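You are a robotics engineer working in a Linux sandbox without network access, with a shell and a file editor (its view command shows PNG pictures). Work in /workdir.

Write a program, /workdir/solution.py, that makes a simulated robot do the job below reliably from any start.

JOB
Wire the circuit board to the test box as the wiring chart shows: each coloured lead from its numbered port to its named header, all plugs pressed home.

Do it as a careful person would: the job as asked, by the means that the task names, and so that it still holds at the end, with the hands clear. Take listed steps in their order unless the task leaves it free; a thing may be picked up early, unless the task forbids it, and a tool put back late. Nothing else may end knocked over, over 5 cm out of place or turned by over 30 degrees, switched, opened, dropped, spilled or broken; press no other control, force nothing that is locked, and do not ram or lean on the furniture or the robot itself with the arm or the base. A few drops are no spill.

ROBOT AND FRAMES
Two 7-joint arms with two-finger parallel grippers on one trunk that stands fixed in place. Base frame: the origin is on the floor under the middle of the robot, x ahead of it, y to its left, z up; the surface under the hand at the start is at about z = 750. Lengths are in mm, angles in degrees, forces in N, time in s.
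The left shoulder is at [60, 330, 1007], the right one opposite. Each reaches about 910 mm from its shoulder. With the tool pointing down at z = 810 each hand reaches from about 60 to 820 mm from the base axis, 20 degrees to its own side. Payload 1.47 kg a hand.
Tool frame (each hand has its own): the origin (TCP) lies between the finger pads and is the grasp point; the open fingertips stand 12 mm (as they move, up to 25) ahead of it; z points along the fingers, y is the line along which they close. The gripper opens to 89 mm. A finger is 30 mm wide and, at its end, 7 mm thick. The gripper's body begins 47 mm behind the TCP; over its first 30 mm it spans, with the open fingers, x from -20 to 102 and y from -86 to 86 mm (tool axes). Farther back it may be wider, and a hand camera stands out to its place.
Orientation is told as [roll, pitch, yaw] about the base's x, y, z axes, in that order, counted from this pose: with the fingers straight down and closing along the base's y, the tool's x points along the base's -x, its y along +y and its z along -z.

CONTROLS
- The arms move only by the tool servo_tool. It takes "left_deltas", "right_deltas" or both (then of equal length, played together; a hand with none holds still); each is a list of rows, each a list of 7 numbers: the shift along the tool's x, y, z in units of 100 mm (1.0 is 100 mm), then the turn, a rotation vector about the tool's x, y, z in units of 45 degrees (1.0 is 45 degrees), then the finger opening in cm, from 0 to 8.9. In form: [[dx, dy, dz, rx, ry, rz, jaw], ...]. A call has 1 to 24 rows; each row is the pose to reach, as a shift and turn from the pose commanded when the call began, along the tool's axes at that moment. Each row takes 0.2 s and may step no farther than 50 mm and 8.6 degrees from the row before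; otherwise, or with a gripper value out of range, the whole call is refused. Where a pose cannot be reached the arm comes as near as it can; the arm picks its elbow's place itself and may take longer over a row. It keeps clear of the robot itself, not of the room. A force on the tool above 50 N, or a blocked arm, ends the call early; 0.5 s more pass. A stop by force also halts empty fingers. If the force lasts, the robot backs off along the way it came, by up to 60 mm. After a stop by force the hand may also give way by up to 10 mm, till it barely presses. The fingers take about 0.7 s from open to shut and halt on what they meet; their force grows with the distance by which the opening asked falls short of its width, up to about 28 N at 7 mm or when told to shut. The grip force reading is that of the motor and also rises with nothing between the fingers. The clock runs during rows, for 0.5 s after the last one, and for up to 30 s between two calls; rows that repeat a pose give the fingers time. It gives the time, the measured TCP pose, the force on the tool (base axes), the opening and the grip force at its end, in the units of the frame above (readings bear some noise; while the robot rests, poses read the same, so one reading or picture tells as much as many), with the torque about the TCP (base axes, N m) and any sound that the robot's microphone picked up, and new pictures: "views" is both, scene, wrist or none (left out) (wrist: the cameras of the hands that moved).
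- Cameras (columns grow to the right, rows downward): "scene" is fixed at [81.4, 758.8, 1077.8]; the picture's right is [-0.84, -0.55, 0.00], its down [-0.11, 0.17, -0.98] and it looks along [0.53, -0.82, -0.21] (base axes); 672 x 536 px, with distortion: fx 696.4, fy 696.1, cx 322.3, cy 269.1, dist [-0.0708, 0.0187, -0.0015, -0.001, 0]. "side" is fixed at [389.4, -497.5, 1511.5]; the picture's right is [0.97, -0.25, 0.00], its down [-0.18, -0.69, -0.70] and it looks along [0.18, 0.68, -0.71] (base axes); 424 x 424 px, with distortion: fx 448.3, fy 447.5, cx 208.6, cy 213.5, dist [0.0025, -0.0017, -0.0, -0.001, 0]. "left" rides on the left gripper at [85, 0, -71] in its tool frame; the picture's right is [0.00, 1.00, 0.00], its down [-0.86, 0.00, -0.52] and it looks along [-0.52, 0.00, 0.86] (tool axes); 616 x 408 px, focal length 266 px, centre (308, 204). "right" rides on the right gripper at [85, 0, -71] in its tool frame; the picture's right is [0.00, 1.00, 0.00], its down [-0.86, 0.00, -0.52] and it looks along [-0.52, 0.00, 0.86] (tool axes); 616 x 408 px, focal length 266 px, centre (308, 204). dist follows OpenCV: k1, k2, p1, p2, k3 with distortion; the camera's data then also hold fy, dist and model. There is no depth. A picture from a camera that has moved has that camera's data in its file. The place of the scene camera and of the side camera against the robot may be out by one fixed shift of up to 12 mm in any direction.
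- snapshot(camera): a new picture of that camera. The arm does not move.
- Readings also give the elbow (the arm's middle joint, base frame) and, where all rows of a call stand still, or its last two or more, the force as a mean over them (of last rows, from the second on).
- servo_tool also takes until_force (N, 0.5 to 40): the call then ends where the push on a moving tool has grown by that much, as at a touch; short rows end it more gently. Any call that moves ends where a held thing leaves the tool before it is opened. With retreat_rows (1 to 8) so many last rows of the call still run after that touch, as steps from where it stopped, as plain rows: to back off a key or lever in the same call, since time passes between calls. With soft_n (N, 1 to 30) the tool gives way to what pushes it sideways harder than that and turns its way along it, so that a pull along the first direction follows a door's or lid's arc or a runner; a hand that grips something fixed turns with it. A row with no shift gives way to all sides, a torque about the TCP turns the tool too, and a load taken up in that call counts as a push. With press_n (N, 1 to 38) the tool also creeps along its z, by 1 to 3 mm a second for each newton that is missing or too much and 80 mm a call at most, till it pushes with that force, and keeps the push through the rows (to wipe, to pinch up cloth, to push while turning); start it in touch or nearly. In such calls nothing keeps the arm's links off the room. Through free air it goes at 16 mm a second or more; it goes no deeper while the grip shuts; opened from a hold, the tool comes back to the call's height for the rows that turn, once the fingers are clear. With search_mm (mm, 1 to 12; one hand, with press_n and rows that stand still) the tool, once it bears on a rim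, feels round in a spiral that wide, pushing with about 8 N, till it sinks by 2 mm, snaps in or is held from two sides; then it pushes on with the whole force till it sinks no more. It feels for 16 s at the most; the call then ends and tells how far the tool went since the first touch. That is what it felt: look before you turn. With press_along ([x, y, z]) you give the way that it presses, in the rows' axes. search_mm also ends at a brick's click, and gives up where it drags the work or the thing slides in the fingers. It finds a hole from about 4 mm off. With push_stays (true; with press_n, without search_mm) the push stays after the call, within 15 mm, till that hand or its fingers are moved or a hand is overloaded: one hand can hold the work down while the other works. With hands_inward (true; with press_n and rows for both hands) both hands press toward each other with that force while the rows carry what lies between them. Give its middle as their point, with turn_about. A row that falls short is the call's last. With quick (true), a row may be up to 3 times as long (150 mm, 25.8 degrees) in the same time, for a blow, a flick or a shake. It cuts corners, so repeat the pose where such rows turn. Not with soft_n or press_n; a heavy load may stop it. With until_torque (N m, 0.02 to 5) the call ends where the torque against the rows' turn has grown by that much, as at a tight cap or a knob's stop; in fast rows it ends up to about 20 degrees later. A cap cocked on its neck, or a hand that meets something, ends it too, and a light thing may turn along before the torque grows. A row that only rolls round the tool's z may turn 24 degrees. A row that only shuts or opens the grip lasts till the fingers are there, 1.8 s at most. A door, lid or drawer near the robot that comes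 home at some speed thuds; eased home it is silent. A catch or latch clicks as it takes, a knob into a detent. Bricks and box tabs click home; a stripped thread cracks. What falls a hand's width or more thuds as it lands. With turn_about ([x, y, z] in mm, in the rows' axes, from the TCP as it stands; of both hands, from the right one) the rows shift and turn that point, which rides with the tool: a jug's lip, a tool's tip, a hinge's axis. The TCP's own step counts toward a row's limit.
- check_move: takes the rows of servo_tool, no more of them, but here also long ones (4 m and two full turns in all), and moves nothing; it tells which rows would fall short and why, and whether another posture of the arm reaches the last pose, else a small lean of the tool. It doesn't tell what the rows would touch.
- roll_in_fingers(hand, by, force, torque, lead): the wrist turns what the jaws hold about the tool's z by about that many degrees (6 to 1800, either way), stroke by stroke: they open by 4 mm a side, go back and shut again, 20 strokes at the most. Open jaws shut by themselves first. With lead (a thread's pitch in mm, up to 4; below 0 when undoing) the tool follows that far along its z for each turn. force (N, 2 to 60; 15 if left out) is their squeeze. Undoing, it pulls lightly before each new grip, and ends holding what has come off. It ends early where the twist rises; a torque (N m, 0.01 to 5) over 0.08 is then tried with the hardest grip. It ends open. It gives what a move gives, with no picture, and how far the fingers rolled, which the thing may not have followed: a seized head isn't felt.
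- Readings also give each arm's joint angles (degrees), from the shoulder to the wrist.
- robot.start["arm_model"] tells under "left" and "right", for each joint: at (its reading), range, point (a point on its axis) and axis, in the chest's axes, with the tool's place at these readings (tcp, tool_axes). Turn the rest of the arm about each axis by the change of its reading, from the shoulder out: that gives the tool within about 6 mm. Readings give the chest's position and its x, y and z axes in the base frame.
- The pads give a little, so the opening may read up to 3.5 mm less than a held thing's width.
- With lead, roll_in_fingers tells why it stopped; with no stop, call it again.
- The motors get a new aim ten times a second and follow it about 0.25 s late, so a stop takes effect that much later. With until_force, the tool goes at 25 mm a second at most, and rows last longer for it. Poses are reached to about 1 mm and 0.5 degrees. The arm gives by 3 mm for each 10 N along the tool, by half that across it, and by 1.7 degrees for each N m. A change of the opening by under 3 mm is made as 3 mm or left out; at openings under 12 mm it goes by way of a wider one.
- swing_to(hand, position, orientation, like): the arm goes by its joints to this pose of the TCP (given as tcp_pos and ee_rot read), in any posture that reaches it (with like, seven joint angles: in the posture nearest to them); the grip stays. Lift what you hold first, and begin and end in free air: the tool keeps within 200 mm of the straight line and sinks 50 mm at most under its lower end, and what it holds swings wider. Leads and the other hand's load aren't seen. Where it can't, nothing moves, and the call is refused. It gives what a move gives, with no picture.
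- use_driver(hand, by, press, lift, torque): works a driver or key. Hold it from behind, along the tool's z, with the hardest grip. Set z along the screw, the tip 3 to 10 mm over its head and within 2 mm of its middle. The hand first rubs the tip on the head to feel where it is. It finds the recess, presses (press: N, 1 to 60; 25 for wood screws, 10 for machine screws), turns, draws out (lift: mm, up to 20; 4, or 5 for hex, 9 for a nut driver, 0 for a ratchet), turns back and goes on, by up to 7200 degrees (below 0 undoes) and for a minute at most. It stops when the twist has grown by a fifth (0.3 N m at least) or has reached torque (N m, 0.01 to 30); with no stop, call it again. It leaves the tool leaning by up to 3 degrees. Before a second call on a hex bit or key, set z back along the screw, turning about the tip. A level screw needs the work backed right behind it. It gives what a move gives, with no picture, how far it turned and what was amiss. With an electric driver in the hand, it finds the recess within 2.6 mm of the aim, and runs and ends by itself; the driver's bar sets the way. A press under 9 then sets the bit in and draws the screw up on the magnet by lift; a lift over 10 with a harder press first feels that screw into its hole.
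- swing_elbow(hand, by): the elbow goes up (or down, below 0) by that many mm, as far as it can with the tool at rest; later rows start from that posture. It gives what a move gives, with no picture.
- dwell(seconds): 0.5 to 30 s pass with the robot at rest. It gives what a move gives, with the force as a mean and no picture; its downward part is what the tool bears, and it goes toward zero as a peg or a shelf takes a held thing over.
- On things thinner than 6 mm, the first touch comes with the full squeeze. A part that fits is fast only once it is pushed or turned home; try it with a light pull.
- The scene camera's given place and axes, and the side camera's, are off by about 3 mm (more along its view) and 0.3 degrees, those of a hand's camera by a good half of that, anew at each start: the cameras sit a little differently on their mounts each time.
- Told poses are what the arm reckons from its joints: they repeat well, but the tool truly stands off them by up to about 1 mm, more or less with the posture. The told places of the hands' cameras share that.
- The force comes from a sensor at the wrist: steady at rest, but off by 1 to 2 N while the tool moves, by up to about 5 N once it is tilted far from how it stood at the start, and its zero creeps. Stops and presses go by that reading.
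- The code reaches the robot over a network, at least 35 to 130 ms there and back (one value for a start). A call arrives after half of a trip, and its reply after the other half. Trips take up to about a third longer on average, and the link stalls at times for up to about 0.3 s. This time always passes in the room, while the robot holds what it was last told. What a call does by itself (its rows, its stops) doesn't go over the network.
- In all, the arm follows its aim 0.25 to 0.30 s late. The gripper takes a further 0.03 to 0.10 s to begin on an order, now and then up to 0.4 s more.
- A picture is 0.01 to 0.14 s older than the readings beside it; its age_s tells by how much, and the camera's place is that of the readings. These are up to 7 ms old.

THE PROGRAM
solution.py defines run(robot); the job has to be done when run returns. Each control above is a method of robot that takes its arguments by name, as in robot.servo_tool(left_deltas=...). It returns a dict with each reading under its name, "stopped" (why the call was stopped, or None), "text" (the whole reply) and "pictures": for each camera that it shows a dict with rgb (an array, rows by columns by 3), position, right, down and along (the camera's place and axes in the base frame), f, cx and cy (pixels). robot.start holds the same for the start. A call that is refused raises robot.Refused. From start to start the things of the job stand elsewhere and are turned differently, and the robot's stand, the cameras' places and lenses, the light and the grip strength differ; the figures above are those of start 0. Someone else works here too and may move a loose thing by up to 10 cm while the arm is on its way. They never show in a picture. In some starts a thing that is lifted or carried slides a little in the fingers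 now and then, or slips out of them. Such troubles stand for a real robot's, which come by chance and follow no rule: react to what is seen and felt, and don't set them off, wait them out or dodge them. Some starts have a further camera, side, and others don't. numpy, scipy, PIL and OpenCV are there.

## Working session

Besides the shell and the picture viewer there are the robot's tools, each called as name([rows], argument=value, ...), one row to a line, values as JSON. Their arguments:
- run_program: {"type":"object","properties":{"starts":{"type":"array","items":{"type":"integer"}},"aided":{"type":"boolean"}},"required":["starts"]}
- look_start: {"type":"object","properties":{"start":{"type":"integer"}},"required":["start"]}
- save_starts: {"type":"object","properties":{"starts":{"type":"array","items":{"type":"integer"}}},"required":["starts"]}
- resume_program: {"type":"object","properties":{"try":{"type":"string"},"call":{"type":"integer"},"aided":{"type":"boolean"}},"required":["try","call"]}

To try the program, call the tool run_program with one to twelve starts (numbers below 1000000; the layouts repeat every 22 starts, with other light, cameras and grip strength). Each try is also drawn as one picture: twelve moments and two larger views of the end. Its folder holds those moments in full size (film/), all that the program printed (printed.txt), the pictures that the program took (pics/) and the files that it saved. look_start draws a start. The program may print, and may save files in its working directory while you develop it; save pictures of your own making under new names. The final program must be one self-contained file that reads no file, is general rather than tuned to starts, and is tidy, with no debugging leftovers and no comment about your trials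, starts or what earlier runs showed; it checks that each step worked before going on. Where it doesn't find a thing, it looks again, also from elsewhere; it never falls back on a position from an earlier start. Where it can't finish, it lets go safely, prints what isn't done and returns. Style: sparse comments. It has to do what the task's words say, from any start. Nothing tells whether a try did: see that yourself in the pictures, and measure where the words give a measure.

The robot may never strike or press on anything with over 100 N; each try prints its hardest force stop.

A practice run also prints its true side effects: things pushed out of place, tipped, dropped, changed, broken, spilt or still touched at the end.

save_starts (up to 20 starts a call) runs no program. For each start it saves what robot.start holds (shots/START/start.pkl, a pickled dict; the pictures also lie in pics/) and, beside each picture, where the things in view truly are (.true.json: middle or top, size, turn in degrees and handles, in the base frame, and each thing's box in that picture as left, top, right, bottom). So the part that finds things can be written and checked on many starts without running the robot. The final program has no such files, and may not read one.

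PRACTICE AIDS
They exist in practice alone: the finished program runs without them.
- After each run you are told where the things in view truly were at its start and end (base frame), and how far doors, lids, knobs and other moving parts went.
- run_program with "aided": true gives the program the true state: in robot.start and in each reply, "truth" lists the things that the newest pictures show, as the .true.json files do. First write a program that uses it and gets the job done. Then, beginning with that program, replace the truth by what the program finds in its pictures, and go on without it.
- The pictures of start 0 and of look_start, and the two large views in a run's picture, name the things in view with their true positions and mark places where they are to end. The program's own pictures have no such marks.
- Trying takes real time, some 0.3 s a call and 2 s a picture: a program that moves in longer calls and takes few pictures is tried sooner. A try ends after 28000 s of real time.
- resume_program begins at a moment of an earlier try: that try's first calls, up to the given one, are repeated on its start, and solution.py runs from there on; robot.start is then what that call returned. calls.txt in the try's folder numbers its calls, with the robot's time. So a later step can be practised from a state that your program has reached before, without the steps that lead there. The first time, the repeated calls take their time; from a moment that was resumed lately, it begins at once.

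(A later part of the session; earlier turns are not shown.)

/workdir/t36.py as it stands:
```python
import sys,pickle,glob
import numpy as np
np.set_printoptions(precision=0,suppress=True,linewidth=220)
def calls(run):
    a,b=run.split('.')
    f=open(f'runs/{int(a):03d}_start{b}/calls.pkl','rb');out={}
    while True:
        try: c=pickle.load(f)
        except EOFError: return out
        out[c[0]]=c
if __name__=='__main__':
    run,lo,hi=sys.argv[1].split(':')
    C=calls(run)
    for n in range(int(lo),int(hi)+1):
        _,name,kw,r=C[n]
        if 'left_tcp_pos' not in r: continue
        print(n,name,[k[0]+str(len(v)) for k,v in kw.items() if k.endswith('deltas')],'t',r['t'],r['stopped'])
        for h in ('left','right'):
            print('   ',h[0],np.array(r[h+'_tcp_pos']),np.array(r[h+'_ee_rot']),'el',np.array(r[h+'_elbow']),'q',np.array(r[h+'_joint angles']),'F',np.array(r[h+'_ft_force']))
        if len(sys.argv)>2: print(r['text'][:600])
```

```bash
cd /workdir && cat src/d_colour.py; sed -n 1,330p src/e_scene.py
```

```text
GROUNDS = ('none', 'table', 'chart', *dict.fromkeys(PART_KINDS))
NOTHING, UNSURE, HIDDEN = 6, 7, 8


def pixel_rays(view):
    rows, cols = view.rgb.shape[:2]
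    u, v = np.meshgrid((np.arange(cols) - view.centre[0]) / view.f, (np.arange(rows) - view.centre[1]) / view.f)
    return np.stack([u, v, np.ones_like(u)], -1).astype(np.float32) @ view.axes.T.astype(np.float32)


def draw_box(view, rays, depth, box, pose=(np.zeros(3), np.eye(3))):
    """Put a box into a depth picture; gives the part of the picture that it may touch and where it shows there."""
    uv = view.project(carried(corners(box), pose))
    (u0, v0), (u1, v1) = np.clip([uv.min(0), uv.max(0) + 2], 0, depth.shape[::-1]).astype(int)
    window = np.s_[v0:v1, u0:u1]
    slabs = np.float32(box - (view.pos - pose[0]) @ pose[1])[:, None, None] / (rays[window] @ np.float32(pose[1]) + 1e-9)
    near, far = slabs.min(0).max(-1), slabs.max(0).min(-1)
    hit = (near < far) & (near > 0) & (near < depth[window])
    depth[window][hit] = near[hit]
    return window, hit


def render_fixture(view):
    """Per pixel: the depth of the bare fixture, and which of GROUNDS is there."""
    rays = pixel_rays(view) + np.float32(1e-9)
    depth = np.where(rays[..., 2] < 0, -view.pos[2] / rays[..., 2], 1e4).astype(np.float32)
    x, y = (view.pos[k] + rays[..., k] * depth for k in (0, 1))
    ground = ((x > TABLE_EDGE + 2) & (x < 300) & (y > -380) & (y < 420)).astype(np.uint8)
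    depth[ground == 0] = 1e4
    face = np.array([1, 0, -CHART_LEAN])
    reach = (CHART_FOOT - view.pos @ face) / (rays @ face)
    y, z = (view.pos[k] + rays[..., k] * reach for k in (1, 2))
    hit = (reach > 0) & (z > 0) & (np.abs(y) < 250)
    ground[hit], depth[hit] = GROUNDS.index('chart'), reach[hit]
    for kind, box in zip(PART_KINDS, PART_BOXES):
        window, hit = draw_box(view, rays, depth, box)
        ground[window][hit] = GROUNDS.index(kind)
    return depth, ground


def balance(view):
    """Brightness relative to the bench, and chroma (red against green, yellow against blue) relative to its grey."""
    rgb = view.rgb.astype(np.float32) + 4
    bench = rgb[np.isin(view.ground, (GROUNDS.index('table'), GROUNDS.index('plate'))) & ~view.hidden][::7]
    bench = bench if len(bench) > 200 else rgb[~view.hidden][::7]
    tint = bench / bench.mean(1, keepdims=True)
    grey = np.median(tint, 0)
    for limit in (0.06, 0.03):
        off = norm(tint - grey)
        grey = np.median(tint[off <= max(limit, np.percentile(off, 20))], 0)
    rgb /= grey * np.median(bench.mean(1))
    light = rgb @ np.float32([0.3, 0.59, 0.11])
    soft = cv2.GaussianBlur(rgb, (0, 0), 0.6)
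    chroma = soft @ np.float32([[0.87, 0.5], [-0.87, 0.5], [0, -1]])
    return light, chroma / (cv2.GaussianBlur(light, (0, 0), 1.2)[..., None] + 0.25)


HUES = np.radians([-110, 32, 164, 58, 77, 56])
VIVID = np.array([0.6, 0.76, 0.42, 0.045, 0.6, 0.64])


def grow(mask, pixels):
    disc = cv2.getStructuringElement(cv2.MORPH_ELLIPSE, (2 * pixels + 1,) * 2)
    return cv2.dilate(mask.astype(np.uint8), disc) > 0


def classify(view):
    """Give each pixel a lead's colour, NOTHING, UNSURE or HIDDEN, and the share of it that this colour covers."""
    if view.labels is not None:
        return
    view.depth, view.ground = render_fixture(view)
    view.hidden = view.robot_mask() > 0
    view.light, chroma = balance(view)
    on = {kind: view.ground == k for k, kind in enumerate(GROUNDS)}
    strength = norm(chroma)
    hue = np.arctan2(chroma[..., 1], chroma[..., 0])
    off = np.abs(wrap(hue[..., None] - HUES.astype(np.float32)))
    off[..., WHITE] = np.inf
    nearest = off.argmin(-1)
    cover = strength / VIVID[nearest]
    dark_blue = (nearest == 0) & (on['board'] | on['none'] | on['chart'])
    cover[dark_blue] = cover[dark_blue] * 1.15 - 0.15
    coloured = (cover > 0.27) & (view.light > 0.2)
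    count, patches = cv2.connectedComponents(grow(coloured, 1).astype(np.uint8))
    on_bench = np.bincount(patches[~grow(on['none'], 5)], minlength=count)[patches] > 0
    labels = np.where(coloured, np.where(on_bench & (off.min(-1) < 0.4), nearest, UNSURE), NOTHING).astype(np.uint8)

    warmth = chroma @ np.float32([math.cos(HUES[WHITE]), math.sin(HUES[WHITE])])
    plain = (on['table'] | on['plate']) & (strength < 0.02) & ~view.hidden
    blur = [cv2.GaussianBlur(cv2.resize(x.astype(np.float32), None, fx=0.25, fy=0.25, interpolation=cv2.INTER_AREA),
                             (0, 0), 2) for x in (view.light * plain, plain)]
    around = cv2.resize((blur[0] + 0.01) / (blur[1] + 0.01), view.light.shape[::-1])
    brighter = view.light / around - 1
    white = np.where(on['table'] | on['plate'],
                     np.minimum(warmth / VIVID[WHITE] + np.clip(brighter, 0, 0.4) * 1.6, (brighter + 0.4) * 4),
                     np.minimum(warmth / VIVID[WHITE] + 0.15, (view.light - 0.55) * 2.5))
    burnt = view.rgb.max(2) > 247
    white[burnt] = np.maximum(white[burnt], np.where(on['board'][burnt], 0.5, 0.9))
    halo = grow(coloured, 2) | grow(strength > 0.3, 3)
    pale = grow(on['box'] | on['header'] | on['chart'] | on['can'] | on['label'], 2) | on['none']
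    pale &= ~cv2.erode((on['port'] | on['holder']).astype(np.uint8), np.ones((3, 3))).astype(bool)
    is_white = ~coloured & (white > 0.42)
    labels[is_white] = np.where((pale | halo)[is_white], UNSURE, WHITE)
    cover = np.where(coloured, cover, white)
    labels[view.hidden] = HIDDEN
    labels[[0, -1]] = labels[:, [0, -1]] = HIDDEN
    view.labels, view.cover = labels, np.clip(cover, 0, 1).astype(np.float16)
    view.pale = (pale & (view.light > 0.6)) | (halo & ~coloured & (view.light > 0.8))
    view.bare = ~coloured


def hangs_on(views):
    """Whether one colour shows close up beside the fingers in all these views of one hand."""
    found = []
    for view in views:
        classify(view)
        p, R, opening = view.grippers[view.hand]
        pads = np.zeros(view.labels.shape, np.uint8)
        for box in gripper_boxes(opening)[:2]:
            cv2.fillConvexPoly(pads, cv2.convexHull(view.project(carried(corners(box), (p, R))).astype(np.int32)), 1)
        beside = grow(pads, 16)
        found.append([(beside & ~grow(view.labels != colour, 2)).sum() for colour in range(6)])
    return len(views) >= 3 and np.min(found, 0).max() > 42


def evidence(view, colour):
    """Per pixel +1 where this colour shows, -1 where it doesn't, 0 where it may be hidden."""
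    own = view.labels == colour
    value = np.where(own, np.clip(view.cover * 3.0 - 1.5, -1, 1), -0.15).astype(np.float32)
    if colour == WHITE:
        value[view.labels == NOTHING] = -1
        value[view.pale & ~own] = 0
    else:
        value[view.bare] = -1
        value[view.labels == WHITE] = -0.5
    value[view.labels == HIDDEN] = 0
    return value


def lying_layers(view, colour):
    """Evidence, brightness, depth, bareness, the picture, and where edges may be taken."""
    if colour not in view.evidence:
        view.evidence[colour] = evidence(view, colour).astype(np.float16)
    clear = np.isin(view.labels, (colour, NOTHING, UNSURE, WHITE))
    return view.evidence[colour], view.light, view.depth, view.bare & ~view.hidden, view.rgb, clear


def held_layers(holder, view, colour):
    """The same for a plug in the shade of the fingers, which hide it only where they stand before it."""
    p, R, opening = view.grippers[holder]
    rays, depth = pixel_rays(view), view.depth.copy()
    for box in gripper_boxes(opening)[:8]:
        draw_box(view, rays, depth, box + [[-0.5, -0.1, -0.5], [0.5, 0.1, 0.5]], (p, R))
    fingers = depth < view.depth
    hidden = view.hidden & ~grow(fingers, 6)
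    light, chroma = balance(view)
    vivid = norm(chroma) * (light + 0.25) / (light + 0.08)
    matches = np.abs(wrap(np.arctan2(chroma[..., 1], chroma[..., 0]) - HUES[colour])) < (0.25 if colour % 4 == 1 else 0.4)
    bare = vivid < 0.36
    if colour == WHITE:
        value = np.clip((light - 0.36) * 6, -1, np.where(grow(~fingers, 2), 0.1, 1)) - ramp((vivid - 0.14) * 12) * 2
        value = np.where(bare, np.maximum(value, -1), -0.15)
    else:
        value = np.where(matches, np.clip(vivid / VIVID[colour] * 2.5 - 1.3, -1, 1), np.where(bare, -1, -0.15))
    rims = grow(fingers, 1) & grow(~fingers, 1)
    clear = (bare | matches) & ~rims & ~hidden
    return value * ~hidden, light, depth + 3 * ~fingers - 2.5, bare & ~hidden, view.rgb, clear
def carve(views, low, high, cell=2.0):
    """Points of this region that the views agree on, with their colours and scores."""
    xs, ys, zs = (np.arange(a, b, cell) for a, b in zip(low, high))
    codes = np.zeros(256, np.uint32)
    codes[:HIDDEN] = 16 ** np.arange(HIDDEN, dtype=np.uint32)
    layers = []
    for view in views:
        classify(view)
        labels = view.labels.copy()
        rim = grow(labels < NOTHING, 1) & ((labels == NOTHING) | (labels == UNSURE))
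        labels[rim] = UNSURE
        rise = np.clip(view.pos[2] + view.depth * pixel_rays(view)[..., 2], 0, 255)
        labels[(view.ground == GROUNDS.index('chart')) & (rise > 30) & (labels < NOTHING)] = UNSURE
        layers.append(np.dstack([labels, rise.astype(np.uint8)]))
    found = []
    for z in zs:
        tally = np.zeros((len(xs), len(ys)), np.uint32)
        for view, layer in zip(views, layers):
            if view.pos[2] < z + 30:
                continue
            K = np.array([[view.f, 0, view.centre[0]], [0, view.f, view.centre[1]], [0, 0, 1]])
            H = K @ view.axes.T @ np.stack([EY * cell, EX * cell, [xs[0], ys[0], z] - view.pos], 1)
            seen = cv2.warpPerspective(layer, H, (len(ys), len(xs)), borderValue=(HIDDEN, 0),
                                       flags=cv2.INTER_NEAREST | cv2.WARP_INVERSE_MAP)
            tally += codes[seen[..., 0]] * (seen[..., 1] <= z + 1)
        i, j = np.nonzero(tally & 0xEEEEEE)
        votes = (tally[i, j, None] >> (4 * np.arange(8, dtype=np.uint32))) & 15
        colour, yes = votes[:, :6].argmax(1), votes[:, :6].max(1).astype(float)
        rest = votes.sum(1) - yes - votes[:, NOTHING]
        score = yes - 1.6 * votes[:, NOTHING] - 0.35 * rest
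        ok = score >= np.where(colour == WHITE, 2.2, 1.6)
        cells = np.column_stack([xs[i], ys[j], np.full(len(i), z), colour, score])[ok]
        found.append(cells[z > GROUND.at(cells, 0) - 0.5])
    found = np.concatenate(found)
    points, colours, scores = found[:, :3], found[:, 3].astype(int), found[:, 4]
    foremost = np.zeros(len(points))
    for view in views:
        u, v = np.clip(view.project(points).round().astype(int), 0, np.array(view.labels.shape[::-1]) - 1).T
        own = view.labels[v, u] == colours
        best = np.zeros(view.labels.shape, np.float32)
        np.maximum.at(best, (v[own], u[own]), scores[own])
        foremost += own & (scores >= 0.66 * cv2.dilate(best, np.ones((3, 3)))[v, u])
    keep = foremost >= 2
    return points[keep], colours[keep], scores[keep]


def bench_heights():
    x, y = np.arange(-400, 500)[:, None], np.arange(-600, 600)
    height = np.where(np.abs(y) < 260, np.clip((x - CHART_FOOT) / CHART_LEAN, 0, 300), 0).astype(np.float32)
    height[x[:, 0] < TABLE_EDGE - 6] = -200
    height[:, np.abs(y) > 405] = 110
    for box in PART_BOXES:
        inside = (x >= box[0, 0]) & (x <= box[1, 0]) & (y >= box[0, 1]) & (y <= box[1, 1])
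        height[inside] = np.maximum(height[inside], box[1, 2])
    return height


class Terrain:
    """Heights of the bench and of some plugs round a place, widened by several margins."""
    BENCH, CORNER = bench_heights(), np.array([-400, -600])
    MARGINS = (0, 1, 2, 4, 8)

    def __init__(self, plugs=(), middle=(50, 0), reach=600):
        first = np.maximum(np.round(middle[:2]).astype(int) - reach - self.CORNER, 0)
        self.low = first + self.CORNER
        self.heights = [self.BENCH[first[0]:first[0] + 2 * reach, first[1]:first[1] + 2 * reach].copy()]
        for plug in plugs:
            if np.abs(plug.pos[:2] - middle[:2]).max() < reach - 25:
                points = plug.solid()
                np.maximum.at(self.heights[0], self.cells(points), points[:, 2])
        self.heights += [cv2.dilate(self.heights[0], cv2.getStructuringElement(cv2.MORPH_ELLIPSE, (2 * m + 1,) * 2))
                         for m in self.MARGINS[1:]]

    def cells(self, points):
        index = np.clip((points[..., :2] - self.low + 0.5).astype(int), 0, np.array(self.heights[0].shape) - 1)
        return index[..., 0], index[..., 1]

    def at(self, points, level):
        return self.heights[level][self.cells(points)]

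    def room(self, points, levels):
        """Per set of points (last but one axis): its least height over the terrain, for some of the margins."""
        cells = self.cells(points)
        return np.stack([(points[..., 2] - self.heights[level][cells]).min(-1) for level in levels], -1)


GROUND = Terrain()


def lattice(box, pitch):
    spans = [np.linspace(a, b, max(2, math.ceil((b - a) / pitch) + 1)) for a, b in zip(*box)]
    return np.stack(np.meshgrid(*spans, indexing='ij'), -1).reshape(-1, 3)


def body_half(colour):
    return np.array([THICK / 2, WIDTH[colour] / 2, BODY])


def plug_boxes(colour):
    half = body_half(colour)
    nose = [[-3, 3 - half[1], BODY], [3, half[1] - 3, BODY + NOSE]]
    return np.array([[-half, half], nose, [[-2.5, -2.5, -BODY - RELIEF], [2.5, 2.5, -BODY]]])


def skin(box, pitch):
    points = lattice(box, pitch)
    return points[box_distance(points, box[None])[:, 0] > -1e-6]


@functools.cache
def plug_skin(colour):
    return np.concatenate([skin(box, 0.7) for box in plug_boxes(colour)])


@dataclass(eq=False)
class Plug:
    colour: int
    pos: np.ndarray
    axes: np.ndarray
    fit: float = 0.0
    gain: float = 0.0
    doubt: float = 0.0
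    socket: Socket = None

    @property
    def pose(self):
        return self.pos, self.axes

    def solid(self):
        return plug_skin(self.colour) @ self.axes.T + self.pos

    def distance(self, points):
        return box_distance((points - self.pos) @ self.axes, plug_boxes(self.colour)).min(-1)

    def along(self, distance):
        return self.pos + self.axes[:, 2] * distance


def box_edges(box, count):
    middle, half = box.mean(0), (box[1] - box[0]) / 2
    rows = []
    for axis, s1, s2 in itertools.product(range(3), (1, -1), (1, -1)):
        along, n1, n2 = np.roll(np.eye(3), -axis, 0) * [[1], [s1], [s2]]
        rows += [[middle + half * (along * t + n1 + n2), along, n1, n2]
                 for t in np.linspace(-1, 1, 2 * count + 1)[1::2]]
    return np.float32(rows).transpose(1, 0, 2)


def box_faces(box, count):
    """Points on a box's faces, their normals and the area that each stands for."""
    middle, half = box.mean(0), (box[1] - box[0]) / 2
    spots = np.linspace(-1, 1, 2 * count + 1)[1::2]
    points, normals, areas = [], [], []
    for axis, side, a, b in itertools.product(range(3), (1, -1), spots, spots):
        normal, e1, e2 = np.roll(np.eye(3), -axis, 0)
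        points.append(middle + half * (normal * side + e1 * a + e2 * b))
        normals.append(normal * side)
        areas.append(4 * (half @ e1) * (half @ e2) / count ** 2)
    return np.array(points), np.array(normals), np.array(areas)


def crosses(box, start, end):
    """Whether the segments from start to end pass through the box."""
    slabs = (box[0] - start) / (end - start + 1e-9), (box[1] - start) / (end - start + 1e-9)
    near, far = np.minimum(*slabs).max(-1), np.maximum(*slabs).min(-1)
    return (near < far) & (far > 0.02) & (near < 1)


def sinking(points):
    """How deep each point lies in the table or fixture, and the way out."""
    offset = points[..., None, :] - SOLIDS.mean(1)
    gap = np.abs(offset) - (SOLIDS[:, 1] - SOLIDS[:, 0]) / 2
    part = gap.max(-1).argmin(-1)[..., None, None]
    gap, offset = (np.take_along_axis(a, part, -2)[..., 0, :] for a in (gap, offset))
    return np.maximum(-gap.max(-1), 0), np.eye(3)[gap.argmax(-1)] * np.sign(offset)


class Patches:
    """What several views show round one place, resampled to one scale and stacked for batched lookups."""

    def __init__(self, views, colour, middle, scale=1.4, layers=lying_layers):
        self.size = size = int(76 * scale)
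        self.boxes = plug_boxes(colour)
        self.hull = np.concatenate([corners(self.boxes[0]), corners(self.boxes[1])[1::2]])
        regions, pictures, matrices, cameras, weights = [], [], [], [], []
        for view in views:
            depth, uv = view.depth_of(middle), view.project(middle)
            if depth < 40 or (uv < -10).any() or (uv > np.array(view.rgb.shape[1::-1]) + 10).any():
                continue
            classify(view)
            zoom = scale * depth / view.f
            M = np.diag([zoom, zoom, 1.0])
            M[:2, 2] = size / 2 - zoom * uv
            patch = np.dstack([cv2.warpAffine(layer.astype(np.float32), M[:2], (size, size))
                               for layer in layers(view, colour)])
            patch[[0, -1]] = patch[:, [0, -1]] = 0
            K = np.array([[view.f, 0, view.centre[0]], [0, view.f, view.centre[1]], [0, 0, 1]])
            regions.append(patch[..., :4])
            pictures.append(patch[..., 4:])
            matrices.append(M @ K @ view.axes.T)
            cameras.append(view.pos)
            weights.append(min(2.5, 300 / depth))
        self.count = len(cameras)
        if self.count:
            self.regions, self.pictures = np.concatenate(regions), np.concatenate(pictures)
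            self.pictures[..., :3] = np.sqrt(self.pictures[..., :3] + 10)
            self.soft = self.regions.copy()
            self.soft[..., 0] = cv2.GaussianBlur(self.regions[..., 0], (0, 0), scale * 0.9)
            self.matrices, self.cameras = np.float32(matrices), np.float32(cameras)
            self.weights = np.array(weights)[:, None, None]

    def pixels(self, points):
        """Stacked pixel and depth for points whose first axis runs over the views."""
        rays = points.reshape(len(points), -1, 3).astype(np.float32) - self.cameras[:, None]
        local = rays @ self.matrices.transpose(0, 2, 1)
        uv = np.clip(local[..., :2] / local[..., 2:], 0, self.size - 1)
        uv[..., 1] += np.arange(self.count)[:, None] * self.size
        shape = (self.count, *points.shape[1:-1])
        return uv.reshape(*shape, 2), local[..., 2].reshape(shape)

    def look(self, points, pos, axes, image):
        """Evidence, brightness, visibility and bareness at plug points, for each view and pose."""
        uv, depth = self.pixels((points @ axes.transpose(0, 2, 1) + pos[:, None])[None])
        values = sample(image, uv)
        values[..., 2] = values[..., 2] > depth - 4
        return values * values[..., 2:3]

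    def eyes(self, pos, axes):
        return np.einsum('vhi,hij->vhj', self.cameras[:, None] - pos, axes)[:, :, None].astype(np.float32)

    def edges(self, edges, eye):
        """Per edge point: on how many visible faces it lies, its outward normal across the ray, its length seen."""
        points, along, n1, n2 = edges
        faces = (((eye - points) * n1).sum(-1) > 0).astype(int) + (((eye - points) * n2).sum(-1) > 0)
        normal = np.cross(unit(eye - points), along)
        length = norm(normal)
        normal *= (np.where((normal * (n1 + n2)).sum(-1) < 0, -1, 1) / (length + 1e-6))[..., None]
        return faces, normal, length

    def shift(self, pos, axes, points, normal, weight, push, hold):
        """One least-squares step of each pose; hold(pos, axes) gives further rows, weights and pushes."""
        J = np.concatenate([normal, np.cross(points, normal) / 12], -1)
        seen = [np.moveaxis(a, 0, 1).reshape(len(pos), -1, *a.shape[3:]) for a in (J, weight * self.weights, push)]
        J, weight, push = (np.concatenate(pair, 1) for pair in zip(seen, hold(pos, axes)))
        Jt = (J * weight[..., None]).transpose(0, 2, 1)
        step = np.linalg.solve(Jt @ J + 0.4 * np.eye(6), Jt @ push[..., None])[..., 0]
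        return pos + np.einsum('hij,hj->hi', axes, step[:, :3]), axes @ spin(step[:, 3:] / 12)

    def resting(self, pos, axes):
        depth, out = sinking(self.hull @ axes.transpose(0, 2, 1) + pos[:, None])
        out = out @ axes
        return np.concatenate([out, np.cross(self.hull, out) / 12], -1), (depth > 0) * 6.0, np.minimum(depth, 3)

    def settle(self, pos, axes, strides, nosed=True, hold=None):
        """Move the bodies until their outlines lie on the colour's border."""
        edges = box_edges(self.boxes[0], 2)
        for stride in strides:
            values, eye = self.look(edges[0], pos, axes, self.soft), self.eyes(pos, axes)
            faces, normal, length = self.edges(edges, eye)
            weight = (faces == 1) * length * values[..., 2]
            if nosed:
                weight *= ~crosses(self.boxes[1] + [[-1], [1]], edges[0], eye)
            pos, axes = self.shift(pos, axes, edges[0], normal, weight, values[..., 0] * stride,
                                   hold or self.resting)
        return pos, axes

    def polish(self, pos, axes, reaches, hold=None):
        """Move the plugs onto the nearest sharp edges; also gives how strong these are."""
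        body, nose = box_edges(self.boxes[0], 3), box_edges(self.boxes[1], 2)
        nose = nose[:, nose[0, :, 2] > BODY + 0.1]
        edges = np.concatenate([body, nose], 1)
        points, is_nose = edges[0], np.arange(edges.shape[1]) >= body.shape[1]
        for reach in reaches:
            eye = self.eyes(pos, axes)
            faces, normal, length = self.edges(edges, eye)
            covered = np.where(is_nose, crosses(self.boxes[0], points, eye) | (faces == 2),
                               crosses(self.boxes[1], points, eye) | crosses(self.boxes[2], points, eye))
            steps = np.arange(-reach - 0.8, reach + 0.81, 0.4, dtype=np.float32)
            line = points[:, None] + normal[..., None, :] * steps[:, None]
            line = line.reshape(self.count, len(pos), -1, 3) @ axes.transpose(0, 2, 1) + pos[:, None]
            values = sample(self.pictures, self.pixels(line)[0]).reshape(*faces.shape, len(steps), 4)
            slope = norm(values[..., 4:, :3] - values[..., :-4, :3])
            near = slope * np.exp(-0.5 * (steps[2:-2] / reach) ** 2)
            sharp = (near / (near.max(-1, keepdims=True) + 1e-6)) ** 6 + 1e-9
            offset = (sharp * slope ** 2 * steps[2:-2]).sum(-1) / ((sharp * slope ** 2).sum(-1) + 1e-9)
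            weight = (faces > 0) * ~covered * length * (values[..., 3].min(-1) > 0.5)
            weight *= self.look(points, pos, axes, self.regions)[..., 2]
            strength = np.minimum(slope[..., slope.shape[-1] // 2] / 2.5, 1)
            trust = np.minimum(near.max(-1) / 2, 1) ** 2 / (1 + (offset / (0.6 * reach)) ** 2)
            pos, axes = self.shift(pos, axes, points, normal, weight * trust, offset * 1.3, hold or self.resting)
        return pos, axes, ((strength - 0.3) * weight * self.weights).sum((0, 2))

    def rate(self, pos, axes):
        """Per pose: the area of matching colour that it explains, and the share of its body that matches."""
        eye = self.eyes(pos, axes)
        parts = []
        for k, count in enumerate((5, 2, 2)):
            points, normals, areas = box_faces(self.boxes[k], count)
            area = np.maximum((unit(eye - points) * normals).sum(-1), 0) * areas * self.weights
            parts.append((area * ~crosses(self.boxes[0 if k else 1], points, eye),
                          self.look(points, pos, axes, self.regions)))
        (body, on_body), (nose, on_nose), (relief, on_relief) = parts
        explained = (body * on_body[..., 0]).sum((0, 2))
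        dark = np.clip((0.8 - on_nose[..., 1]) * 5, -1, 1) * on_nose[..., 3] - np.maximum(on_nose[..., 0], 0)
        gain = explained + (nose * dark).sum((0, 2)) * 0.7 + (relief * (on_relief[..., 0] + 0.3)).sum((0, 2))
        tail = -UP * (BODY + RELIEF + np.array([[1.5], [4]]))
        gain += (self.look(tail, pos, axes, self.regions)[..., 0] * self.weights).sum((0, 2)) * 6
        sunk = sinking(self.hull @ axes.transpose(0, 2, 1) + pos[:, None])[0].max(1)
        gain -= np.maximum(sunk - 1, 0) * 12 * self.weights.sum()
        return gain, explained / ((body * np.abs(on_body[..., 0])).sum((0, 2)) + 150)


SOLIDS = np.concatenate([[[[TABLE_EDGE, -500, -50], [500, 500, 0]]],
                         [[[*box[0, :2], -50], box[1]] for box in PART_BOXES[:4]]])
FLIPS = spin(np.array([[0, 0, 0], [np.pi, 0, 0], [np.pi / 2, 0, 0], [-np.pi / 2, 0, 0]]))
STARTS = np.array([turn(UP, yaw) @ turn(EY, tilt) @ turn(UP, roll)
                   for tilt, yaws, rolls in ((90, range(0, 180, 30), (0, 90)), (50, range(0, 360, 60), (0, 90)),
                                             (0, range(0, 180, 45), (0,)))
                   for yaw in yaws for roll in rolls])


def unlike(axes, other, degrees):
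    return ((between(axes[:, :, 2], other[:, 2]) > degrees)
            | (np.abs(axes[:, :, 1] @ other[:, 1]) < math.cos(math.radians(degrees))))


def best_few(pos, axes, gain, count):
    chosen, gain = [], gain.copy()
    while len(chosen) < count and gain.max() > -np.inf:
        k = gain.argmax()
```

View /workdir/v/a.png

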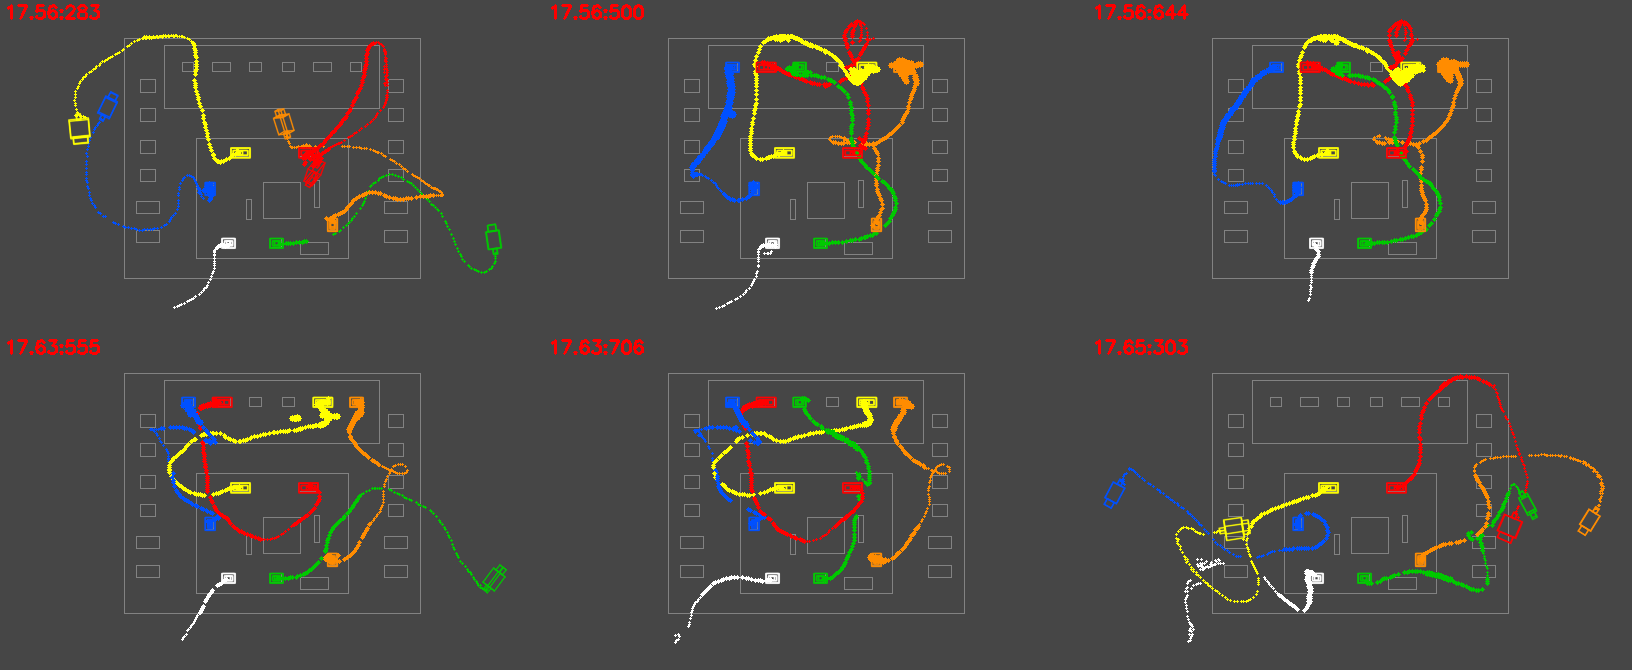

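```bash
cd /workdir && sed -n 330,530p src/e_scene.py
```

```text
        k = gain.argmax()
        chosen.append(k)
        gain[~unlike(axes, axes[k], 12) & (norm(pos - pos[k]) < 3)] = -np.inf
    return pos[chosen], axes[chosen]


def fit_plug(views, colour, seed, known=None):
    """The plug pose near seed that explains the views best; doubt tells how near an unlike pose comes."""
    patches = Patches(views, colour, seed)
    if patches.count < 2:
        return None
    pos, axes = patches.settle(np.tile(seed, (len(STARTS), 1)), STARTS, (4, 4, 4, 3, 3), nosed=False)
    pos, axes = np.repeat(pos, 2, 0), (axes[:, None] @ FLIPS[:2]).reshape(-1, 3, 3)
    pos, axes = best_few(pos, axes, patches.rate(pos, axes)[0], 6)
    variants = np.concatenate([FLIPS, FLIPS[:2] @ turn(UP, 90)])
    pos, axes = np.repeat(pos, len(variants), 0), (axes[:, None] @ variants).reshape(-1, 3, 3)
    pos, axes = patches.settle(pos, axes, (3, 3, 3, 2, 2, 2, 1.5))
    pos, axes = best_few(pos, axes, patches.rate(pos, axes)[0], 7)
    if known:
        pos, axes = np.concatenate([pos, [known.pos]]), np.concatenate([axes, [known.axes]])
    pos, axes, sharpness = patches.polish(pos, axes, (2.4, 2, 1.6, 1.2, 1.2, 0.8))
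    gain, fit = patches.rate(pos, axes)
    gain += 5 * sharpness
    k = gain.argmax()
    rival = max(gain[unlike(axes, axes[k], 30)], default=0)
    return Plug(colour, pos[k], axes[k], fit[k], gain[k] / patches.weights.sum(), rival / max(gain[k], 1))


def fit_held(views, colour, expected, tool, snug):
    """The pose of a plug in the fingers, near the expected one; snug tells that it lies flat between the pads."""
    patches = Patches(views, colour, expected[0], 2.0, functools.partial(held_layers, views[0].hand))
    if not patches.count:
        return Plug(colour, *expected)
    closing = tool[1][:, 1]
    normal = np.round(closing @ expected[1] * 0.71)
    firm = 12.0 if snug else 0.3

    def hold(pos, axes):
        y, none = closing @ axes, np.zeros((len(pos), 3))
        J = np.concatenate([np.c_[y, none][:, None], np.tile(np.eye(6)[[3, 4, 5, 0, 1, 2, 3, 4, 5]], (len(pos), 1, 1))], 1)
        push = np.c_[(tool[0] - pos) @ closing, np.cross(normal, y) * 12, np.einsum('hi,hij->hj', expected[0] - pos, axes),
                     rotvec(axes.transpose(0, 2, 1) @ expected[1]) * 12]
        return J, np.tile(np.r_[firm / 3, firm * (1 - np.abs(normal)), [0.12] * 6], (len(pos), 1)), push

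    tries = np.array(list(itertools.product((0, -7, 7), (0, -7, 7), (0, -0.5, 0.5))))
    pos, axes = expected[0] + tries[:, :2] @ tool[1][:, ::2].T, spin(closing * tries[:, 2:]) @ expected[1]
    pos, axes = patches.settle(pos, axes, (3, 3, 3, 2, 2, 1.5), hold=hold)
    pos, axes = best_few(pos, axes, patches.rate(pos, axes)[0], 5)
    pos, axes = np.concatenate([pos, [expected[0]]]), np.concatenate([axes, [expected[1]]])
    pos, axes, sharpness = patches.polish(pos, axes, (2.4, 2, 1.6, 1.2, 1.2, 0.8), hold)
    gain, fit = patches.rate(pos, axes)
    gain = (gain + 8 * sharpness) / patches.weights.sum()
    k = (gain - 3 * norm(pos - expected[0]) - 0.6 * between(axes[:, :, 2], expected[1][:, 2])).argmax()
    return Plug(colour, pos[k], axes[k], fit[k], gain[k])


def lumps(points, count):
    """Middles of the thickest spots in a cloud of 2 mm cells."""
    if len(points) < 60:
        return []
    tree = cKDTree(points)
    probes = points[::max(1, len(points) // 2500)]
    bulk = tree.query_ball_point(probes, 7.5, return_length=True).astype(float)
    seeds = []
    while len(seeds) < count and bulk.max() > 75:
        seed = probes[bulk.argmax()]
        for _ in range(2):
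            seed = points[tree.query_ball_point(seed, 11)].mean(0)
        seeds.append(seed)
        bulk[(norm(probes - seed) < 16) | (np.arange(len(bulk)) == bulk.argmax())] = 0
    return seeds


def seated_plug(socket, side=1):
    return Plug(socket.colour, socket.mouth + UP * BODY, frame(socket.wide * side, -UP), socket=socket)


def is_seated(plug, socket):
    offset = plug.pos - seated_plug(socket).pos
    return (norm(offset[:2]) < 5 and abs(offset[2]) < 3.6 and between(plug.axes[:, 2], -UP) < 19
            and abs(plug.axes[:, 1] @ socket.wide) > 0.93)


def as_seated(seen, socket):
    """The plug in its socket; its doubt tells how far it seems to lean or stand proud."""
    plug = seated_plug(socket)
    offset = seen.pos - plug.pos
    plug.doubt = offset[2] + norm(offset[:2]) + between(seen.axes[:, 2], -UP) / 8 if seen.fit > 0.45 else 2.2
    return plug


def fit_seated(views, socket):
    """The pose of the plug in this socket, upright or leaning on the rim."""
    plug = seated_plug(socket)
    patches = Patches(views, socket.colour, plug.pos)
    if patches.count < 2:
        return plug
    leans = np.array([0 * EX, EX, -EX, EY, -EY]) * 0.19
    axes = plug.axes @ spin(leans)
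    pos = socket.mouth - axes[:, :, 2] * BODY + UP * norm(leans)[:, None] * 7
    pos, axes, sharpness = patches.polish(pos, axes, (2, 1.6, 1.2, 1.2))
    gain, fit = patches.rate(pos, axes)
    k = ((gain + 5 * sharpness) / patches.weights.sum() - 2 * between(axes[:, :, 2], -UP)).argmax()
    return Plug(socket.colour, pos[k], axes[k], fit[k])


def find_plugs(views, colour, points, seated, pressed):
    """Both plugs of a lead, as far as they show; seated lists the sockets that should hold one, pressed those that did."""
    plugs = []
    for socket in seated:
        seen = fit_seated(views, socket)
        log('   seated?', socket.name, seen.pos - seated_plug(socket).pos, between(seen.axes[:, 2], -UP), seen.fit)  # dev
        if seen.fit > -0.2 and (seen.fit < 0.3 or is_seated(seen, socket)):
            plugs.append(as_seated(seen, socket))
    loose = []
    for plug in plugs:
        points = points[plug.distance(points) > 4]
    for seed in lumps(points, 4 - len(plugs)) if len(plugs) < 2 else ():
        if any(plug.distance(seed) < 3 for plug in loose):
            continue
        plug = fit_plug(views, colour, seed)
        if plug and plug.fit > 0.35 and plug.gain > 90:
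            loose.append(plug)
    for plug in sorted(loose, key=lambda p: -p.gain * p.fit):
        if len(plugs) < 2 and all(norm(plug.pos - other.pos) > 11 for other in plugs):
            plugs.append(next((as_seated(plug, s) for s in pressed if s.colour == colour and is_seated(plug, s)), plug))
    return plugs


def unexplained(points, plugs, views):
    """Which points show their colour also where no plug's body lies on the line of sight."""
    keep = np.ones(len(points), bool)
    for plug in plugs:
        near = np.nonzero(norm(points - plug.pos) < 50)[0]
        local, body = (points[near] - plug.pos) @ plug.axes, plug_boxes(plug.colour)[0] + [[-1.5], [1.5]]
        votes = np.zeros(len(near))
        for view in views:
            eye = (view.pos - plug.pos) @ plug.axes
            shows = sample((view.labels == plug.colour).astype(np.uint8), view.project(points[near]))
            votes += shows * ~crosses(body, eye, eye + (local - eye) * 2)
        keep[near] &= (votes >= 2) & (box_distance(local, body[None])[:, 0] > 1.5)
    return keep


def centre_line(points, scores):
    """A cord's cloud thinned to points some 3 mm apart on its middle, without stray bits."""
    if len(points) < 10:
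        return np.zeros((0, 3))
    tree = cKDTree(points)
    line = points[np.unique(np.floor(points / 3.5), axis=0, return_index=True)[1]]
    for _ in range(2):
        distance, index = tree.query(line, min(48, len(points)))
        weight = np.exp(-0.5 * (distance / 3) ** 2) * scores[index] ** 2 + 1e-9
        line = (points[index] * weight[..., None]).sum(1) / weight.sum(1, keepdims=True)
    tree, free = cKDTree(line), np.ones(len(line), bool)
    for k in np.argsort(-weight.sum(1)):
        if free[k]:
            free[tree.query_ball_point(line[k], 2.6)] = False
            free[k] = True
    line = line[free]
    line = line[np.argsort(norm(line))[:500]]
    groups = csgraph.connected_components(links(line, 9))[1]
    return line[np.bincount(groups)[groups] >= 5]


def links(points, reach):
    i, j = cKDTree(points).query_pairs(reach, output_type='ndarray').T
    return csr_matrix((norm(points[i] - points[j]) + 1e-3, (i, j)), shape=(len(points),) * 2)


class Scene:
    """The plugs and cords that a set of views shows."""

    def __init__(self, views, seated, pressed):
        self.views = views
        points, colours, scores = carve(views, (-180, -370, 1), (260, 380, 200))
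        self.plugs = [plug for c in range(6) for plug in
                      find_plugs(views, c, points[colours == c], [s for s in seated if s.colour == c], pressed)]
        self.cords = []
        for c in range(6):
            keep = colours == c
            keep[keep] = unexplained(points[keep], self.lead(c), views)
            self.cords.append(centre_line(points[keep], scores[keep]))

    def lead(self, colour):
        return [plug for plug in self.plugs if plug.colour == colour]

    def cords_near(self, place, reach):
        points = np.concatenate(self.cords)
        colours = np.repeat(np.arange(6), [len(cord) for cord in self.cords])
        near = norm(points - place) < reach
        return points[near], colours[near]

    def top(self, start, end, without=None):
        """The height of the cords along a way."""
        points = np.concatenate([[[*end[:2], 60]]] + [cord for c, cord in enumerate(self.cords) if c != without])
        near = cKDTree(np.linspace(start[:2], end[:2], 12)).query(points[:, :2])[0] < 60
        return points[near, 2].max()

    def terrain(self, place, without=None):
        return Terrain([plug for plug in self.plugs if plug is not without], place, 200)
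```

```bash
cd /workdir && export OMP_NUM_THREADS=1 && python lg.py 17.60 -r776:792 -a -w200 | grep -v seated; python t36.py 17.60:785:787;  python lg.py 17.66 -r218:230 -a -w200 | grep -v seated; python t36.py 17.66:225:227; sed -n 25,60p src/a_core.py
```

```text
== 017_start60
776 carry None [-0.6 0.6 0.5] [1.4 5.4 1.] 16.3 [18. 6. -33. 140. 96. 55. 9.]
777 go None l [1.8 -0.4 1.] [39. 37. 11. 80. -6. 32. 110.] r [0.1 -0.7 -0.2] [18. 6. -33. 140. 96. 55. 9.]
777 held [0.7 0.8] 0.3 fit 0.9 445.04 [0.5 0.1 0.6] [0.2 2.9 -0.6]
779 in None [-0.3 2. -1.9] [96.]
781 took 16.1 [16.] [-0.9 2.5 0.4] None
783 let go None [0.1 0.1 0.1] [-76.5 -298.5 237.8]
785 go None r [-0. -0.2 -0.3] [3. 20. -36. 78. 12. 85. -32.]
785 way pass {'direct': inf, 'pass': 2.5, 'pass twice': inf, 'shift': 13.3}
785 handover 7.54 [50. -150. 150.] [-0. 1. -0.1] entry [30. 0. -3.] area [113.7] [10.] [16.]
786 carry STOP the arm was blocked (forearm on [0.3 -0.1 3.9] [-0.8 0.7 2.1] 16.1 [-11. 117. 101. 82. -38. 20. -46.]
787 carry None [-0.1 0.5 -0.9] [-0.9 0.4 1.7] 16.1 [-12. 113. 96. 83. -20. 18. -63.]
788 go None r [-0.2 0.3 -0.] [-23. 50. 0. 88. 77. 107. -108.] l [0.4 -0.2 0.4] [-12. 113. 96. 83. -20. 18. -63.]
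788 held [0.7 0.5] 0.1 fit 0.88 441.46 [-3.4 -0.3 0.3] [-0.7 0. 0.1]
790 in None [0.2 -0.2 -0.2] [113.7]
791 took 16.1 [16.] [1.1 7.1 2.6] None
785 servo_tool ['r15'] t 2365.5 None
    l [ 558. -262.  920.] [  30.  -15. -124.] el [ 235.  165. 1182.] q [ 41.  44.  12.  75.  -4.  29. 110.] F [0. 1. 0.]
    r [ 568. -567. 1067.] [ -0.  -0. 180.] el [ 202. -354. 1268.] q [  3.  20. -36.  78.  12.  85. -32.] F [-0.  1.  1.]
786 servo_tool ['l16'] t 2371.5 stopped in row 16 (left hand): the arm was blocked (forearm on something outside); the commanded pose is now the measured one
    l [ 615. -202.  906.] [  94.   57. -173.] el [330. 331. 883.] q [-11. 117. 101.  82. -38.  20. -46.] F [-1.  1.  2.]
    r [ 568. -567. 1067.] [ -0.   0. 180.] el [ 202. -354. 1267.] q [  3.  20. -36.  78.  12.  85. -32.] F [-0.  0.  1.]
787 servo_tool ['l3'] t 2375.8 None
    l [ 614. -201.  901.] [  98.   60. -170.] el [337. 337. 899.] q [-12. 113.  96.  83. -20.  18. -62.] F [-1.  0.  2.]
    r [ 568. -566. 1067.] [ -0.  -0. 180.] el [ 202. -354. 1268.] q [  3.  20. -36.  78.  12.  85. -32.] F [-0.  0.  1.]
== 017_start66
220 probe (0, 0) [1.2 0.6] 7.7 6.8@7/3 6.6@10/4 4.6@10/0 -0.2@11/1SNAP -0.3 [-0.6 0.8 0.5] 16.0
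223 let go None [0.1 0.6 -0.8] [-33.5 -88.2 81.2]
224 in turn -5 93.31 28.32
225 go None l [-44.3 -197.1 -126.1] [62. 44. -29. 81. 6. 72. -55.] r [-97.9 -117.4 7.2] [-105. 29. 131. 145. -55. 35. 58.]
225 in turn 0 19.65 19.65
226 go STOP the arm was blocked (arm near th l [109.7 -178.3 -82.5] [62. 44. -29. 81. 6. 72. -55.] r [98.3 -114.4 52.9] [-105. 29. 131. 145. -55. 35. 58.]
226 in turn -1 32.9 26.12
227 go None l [33.5 -300.7 -122.8] [62. 44. -29. 81. 6. 72. -55.] r [-19.8 -13.5 7.8] [-105. 29. 131. 145. -55. 35. 58.]
227 in turn -3 65.29 27.29
228 go None l [-162.4 -217.9 -141.1] [62. 44. -29. 81. 6. 72. -55.] r [-225.5 -97.7 -1.3] [-105. 29. 131. 145. -55. 35. 58.]
228 shares [0.7 0. 0.4 0. 0.7 0. 0.6 0.]
228 SHAKE left
229 go None r [-0.4 -0.3 -0.2] [-60. 35. 75. 78. -34. 92. 10.]
225 servo_tool ['l16', 'r16'] t 790.1 None
    l [530. -18. 831.] [  1. -18.  89.] el [ 194.  132. 1184.] q [ 62.  44. -29.  81.   6.  72. -55.] F [-1.  2. -0.]
    r [ 477. -155.  964.] [  -2.   30. -174.] el [  69. -447. 1281.] q [-105.   29.  131.  145.  -55.   35.   58.] F [-0. -1.  0.]
226 servo_tool ['l17', 'r17'] t 791.0 stopped in row 2 (left hand): the arm was blocked (arm near the other arm); the commanded pose is now the measured one
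    l [530. -18. 832.] [  1. -18.  89.] el [ 194.  132. 1185.] q [ 62.  44. -29.  81.   6.  72. -55.] F [-0.  1.  1.]
    r [ 476. -155.  964.] [  -2.   30. -174.] el [  69. -447. 1280.] q [-105.   29.  131.  145.  -55.   35.   58.] F [-0. -0.  0.]
227 servo_tool ['l17', 'r17'] t 791.9 None
    l [530. -18. 834.] [  1. -18.  89.] el [ 194.  133. 1186.] q [ 62.  44. -29.  81.   6.  72. -55.] F [-0.  1.  0.]
    r [ 477. -155.  964.] [  -2.   30. -174.] el [  69. -447. 1281.] q [-105.   29.  131.  145.  -55.   35.   58.] F [-0. -1.  0.]
TABLE_Z = 750.0

# The wiring chart: port 1 to 6, in this order.
CHART = (('blue', 'FAN'), ('red', 'POWER'), ('green', 'USB'),
         ('white', 'SERIAL'), ('yellow', 'CPU'), ('orange', 'PANEL'))
COLOURS = tuple(colour for colour, _ in CHART)
WHITE = COLOURS.index('white')
WIDTH = (16.0, 24.0, 16.0, 16.0, 24.0, 16.0)

# A plug's own axes: x through its thickness, y along its width, z towards the nose; origin mid-body.
THICK, BODY, NOSE, RELIEF, CORD = 12.0, 11.0, 8.0, 7.0, 1.6

# The fixture's own frame: origin on the table under the board's middle, x towards the test box.
HEADERS = {'FAN': (12, 78, 0), 'POWER': (57, -45, 1), 'USB': (-56, -5, 1),
           'SERIAL': (-56, 55, 1), 'CPU': (57, 40, 1), 'PANEL': (-33, -75, 0)}
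TABLE_EDGE, CHART_FOOT, CHART_LEAN = -142.0, 226.0, 0.45
# Where a lead's second plug waits on the open table, its cord running straight out from the header.
WAITING = {'SERIAL': (-60, 290), 'FAN': (35, 300), 'CPU': (130, 280),
           'USB': (-65, -265), 'PANEL': (25, -295), 'POWER': (125, -285)}
LANES = np.array([[*WAITING[name], 6.0] for _, name in CHART])


@dataclass(eq=False)
class Socket:
    name: str
    colour: int
    mouth: np.ndarray
    wide: np.ndarray
    is_port: bool

    def box(self):
        half = np.where(self.wide[:2] > 0, WIDTH[self.colour] / 2 - 0.7, 5.3)
        return [*(self.mouth[:2] - half), self.mouth[2] - 11, *(self.mouth[:2] + half), self.mouth[2]]


PORTS = [Socket(f'port {c + 1}', c, np.array([164.0, 105 - 42 * c, 56]), EY, True) for c in range(6)]
```

```bash
cd /workdir && for s in 56 57 58 59 60 61 62 63 64 65 66 67; do python lg.py 17.$s -a -w150 | grep -E -B1 -A1 'POP' | grep -v '^--' | sed "s/^/$s: /" | cut -c1-150; done | head -80
```

```text
56: 505 lay down [-29.9 199.1 47.5]
56: 506 HEARD: POP
56: 506 carry None [0.2 -0.4 0.6] [1.3 0.7 -0.9] 2.8 [-4. 12. 13. 122. -4. 47. -68.]
56: 650 carry STOP the force on the tool changed by [-132. -176.3 5.7] [2.3 0.5 -2.2] 2.4 [8. 6. 25. 128. -4. 46. 25.]
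56: 651 HEARD: POP
56: 651 carry None [-0.6 0.2 0.1] [1.1 0.8 -1.3] 2.4 [-1. 28. 17. 98. -23. 72. -34.]
56: 718 lay down [-29.7 198.3 58.8]
56: 719 HEARD: POP
56: 719 carry None [0.8 0. 0.7] [0.9 0.2 -1.3] 2.4 [2. 17. 16. 113. -25. 63. -48.]
57: 433 let go STOP the force on the tool changed by [-0.2 -0.9 -1.7] [161.4 133.6 147.2]
57: 435 HEARD: POP
57: 435 let go None [-0. -0.1 -0.4] [158.8 176.4 210.7]
57: 448 seat left port 4 tool [[-0.87, 0.0, -0.5], [0.5, 0.0, -0.87]]
57: 450 HEARD: POP
57: 450 carry None [-0.3 0.2 0.] [-0. -0.4 1.] 16.0 [3. 49. 38. 82. -64. 44. -113.]
57: 553 let go None [0.1 -0.4 0.] [100.1 285.8 273.7]
57: 555 HEARD: POP
57: 555 go None l [-0.1 0.7 -0.3] [-69. 33. 72. 78. -32. 91. -1.]
59: 393 lay down [86.5 -226.9 39.9]
59: 394 HEARD: POP
59: 394 carry STOP the force on the tool changed by [1.6 50.4 24.4] [-0.4 -0.7 -1.1] 2.7 [9. 27. -8. 97. 12. 53. -70.]
59: 547 lay down [-72. -193.2 46.6]
59: 548 HEARD: POP
59: 548 carry None [-0.1 0.2 -0.2] [-0.3 -1. -1.7] 2.4 [-2. -1. 11. 141. -31. 37. 94.]
60: 384 lay down [25.3 -276.6 34.1]
60: 385 HEARD: POP, POP
60: 385 carry None [0.2 -0.3 0.9] [1.5 0.7 -2.1] 16.1 [8. 21. -1. 124. -69. 39. 124.]
61: 231 seat right port 2 tool [[-0.87, 0.0, -0.5], [0.5, 0.0, -0.87]]
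61: 232 HEARD: POP
61: 232 carry STOP the force on the tool changed by [-182.8 -121.7 -3.9] [-0.3 0.3 -0.7] 24.1 [26. 23. 1. 104. 16. 55. -80.]
62: 340 cord 2.0 [0.6 0.2 -0.6]
62: 341 HEARD: POP, THUD
62: 341 carry STOP the force on the tool changed by [0.6 0.5 -40.4] [0.6 1. 3.5] 2.0 [23. 18. 7. 115. -3. 47. -114.]
62: 450 let go STOP the force on the tool changed by [0.1 -1. -1.5] [39.2 119.3 173.4]
62: 451 HEARD: POP
62: 452 let go None [-1. -0.2 -1.4] [29.7 146.1 218.6]
63: 508 lay down [-29.6 -152.6 64.5]
63: 509 HEARD: POP
63: 509 carry None [-0.4 0.5 0.1] [-0.8 0.3 -0.4] 2.5 [26. 43. 22. 78. 3. 50. 120.]
63: 655 carry STOP the force on the tool changed by [-101.4 -123.7 6.9] [0.6 -0.7 -1.3] 2.5 [6. 0. 22. 134. 0. 45. -12.]
63: 656 HEARD: POP
63: 656 carry None [-0.5 0.3 -0.4] [-0.3 -0.4 -0.7] 2.5 [2. 18. 16. 113. -26. 62. -48.]
63: 711 lay down [-29.1 195. 46.3]
63: 712 HEARD: POP
63: 712 carry None [0.1 -0.6 -0.8] [-0.4 -0.6 -0.6] 2.1 [36. 19. -21. 114. -14. 58. -56.]
64: 297 carry STOP the force on the tool changed by [77.3 249.5 7.8] [0.1 -0.1 -1.9] 2.7 [56. 50. -44. 75. 35. 68. 25.]
64: 298 HEARD: POP
64: 298 carry STOP the force on the tool changed by [76.1 249.8 10.6] [0.4 0.5 -0.1] 2.7 [56. 50. -44. 76. 34. 68. 25.]
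64: 406 cord 3.0 [0.5 -0.2 -0.3]
64: 407 HEARD: POP
64: 407 carry STOP the force on the tool changed by [-0.7 -0.7 -11.7] [0.8 0.2 -1.] 3.0 [62. 50. -53. 78. 40. 71. 24.]
66: 248 lay down [-58.3 -164.6 72.4]
66: 249 HEARD: POP
66: 249 carry STOP the force on the tool changed by [25.3 155.2 -18.6] [-0.7 0.5 0.9] 2.3 [14. 24. 21. 104. -11. 53. 21.]
66: 701 probe (0, 0) [-0.7 0.8] 8.0 7.2@5/1 6.4@8/2 4.7@12/2 2.7@14/1 2.2@20/1 1.9@25/2 1.9 [-0.2 -0.2 0.5] 12.0
66: 705 HEARD: POP
66: 705 carry None [-1.5 0.1 4.4] [-0.4 0. -0.2] 12.0 [8. 54. 13. 54. 5. 69. -75.]
```

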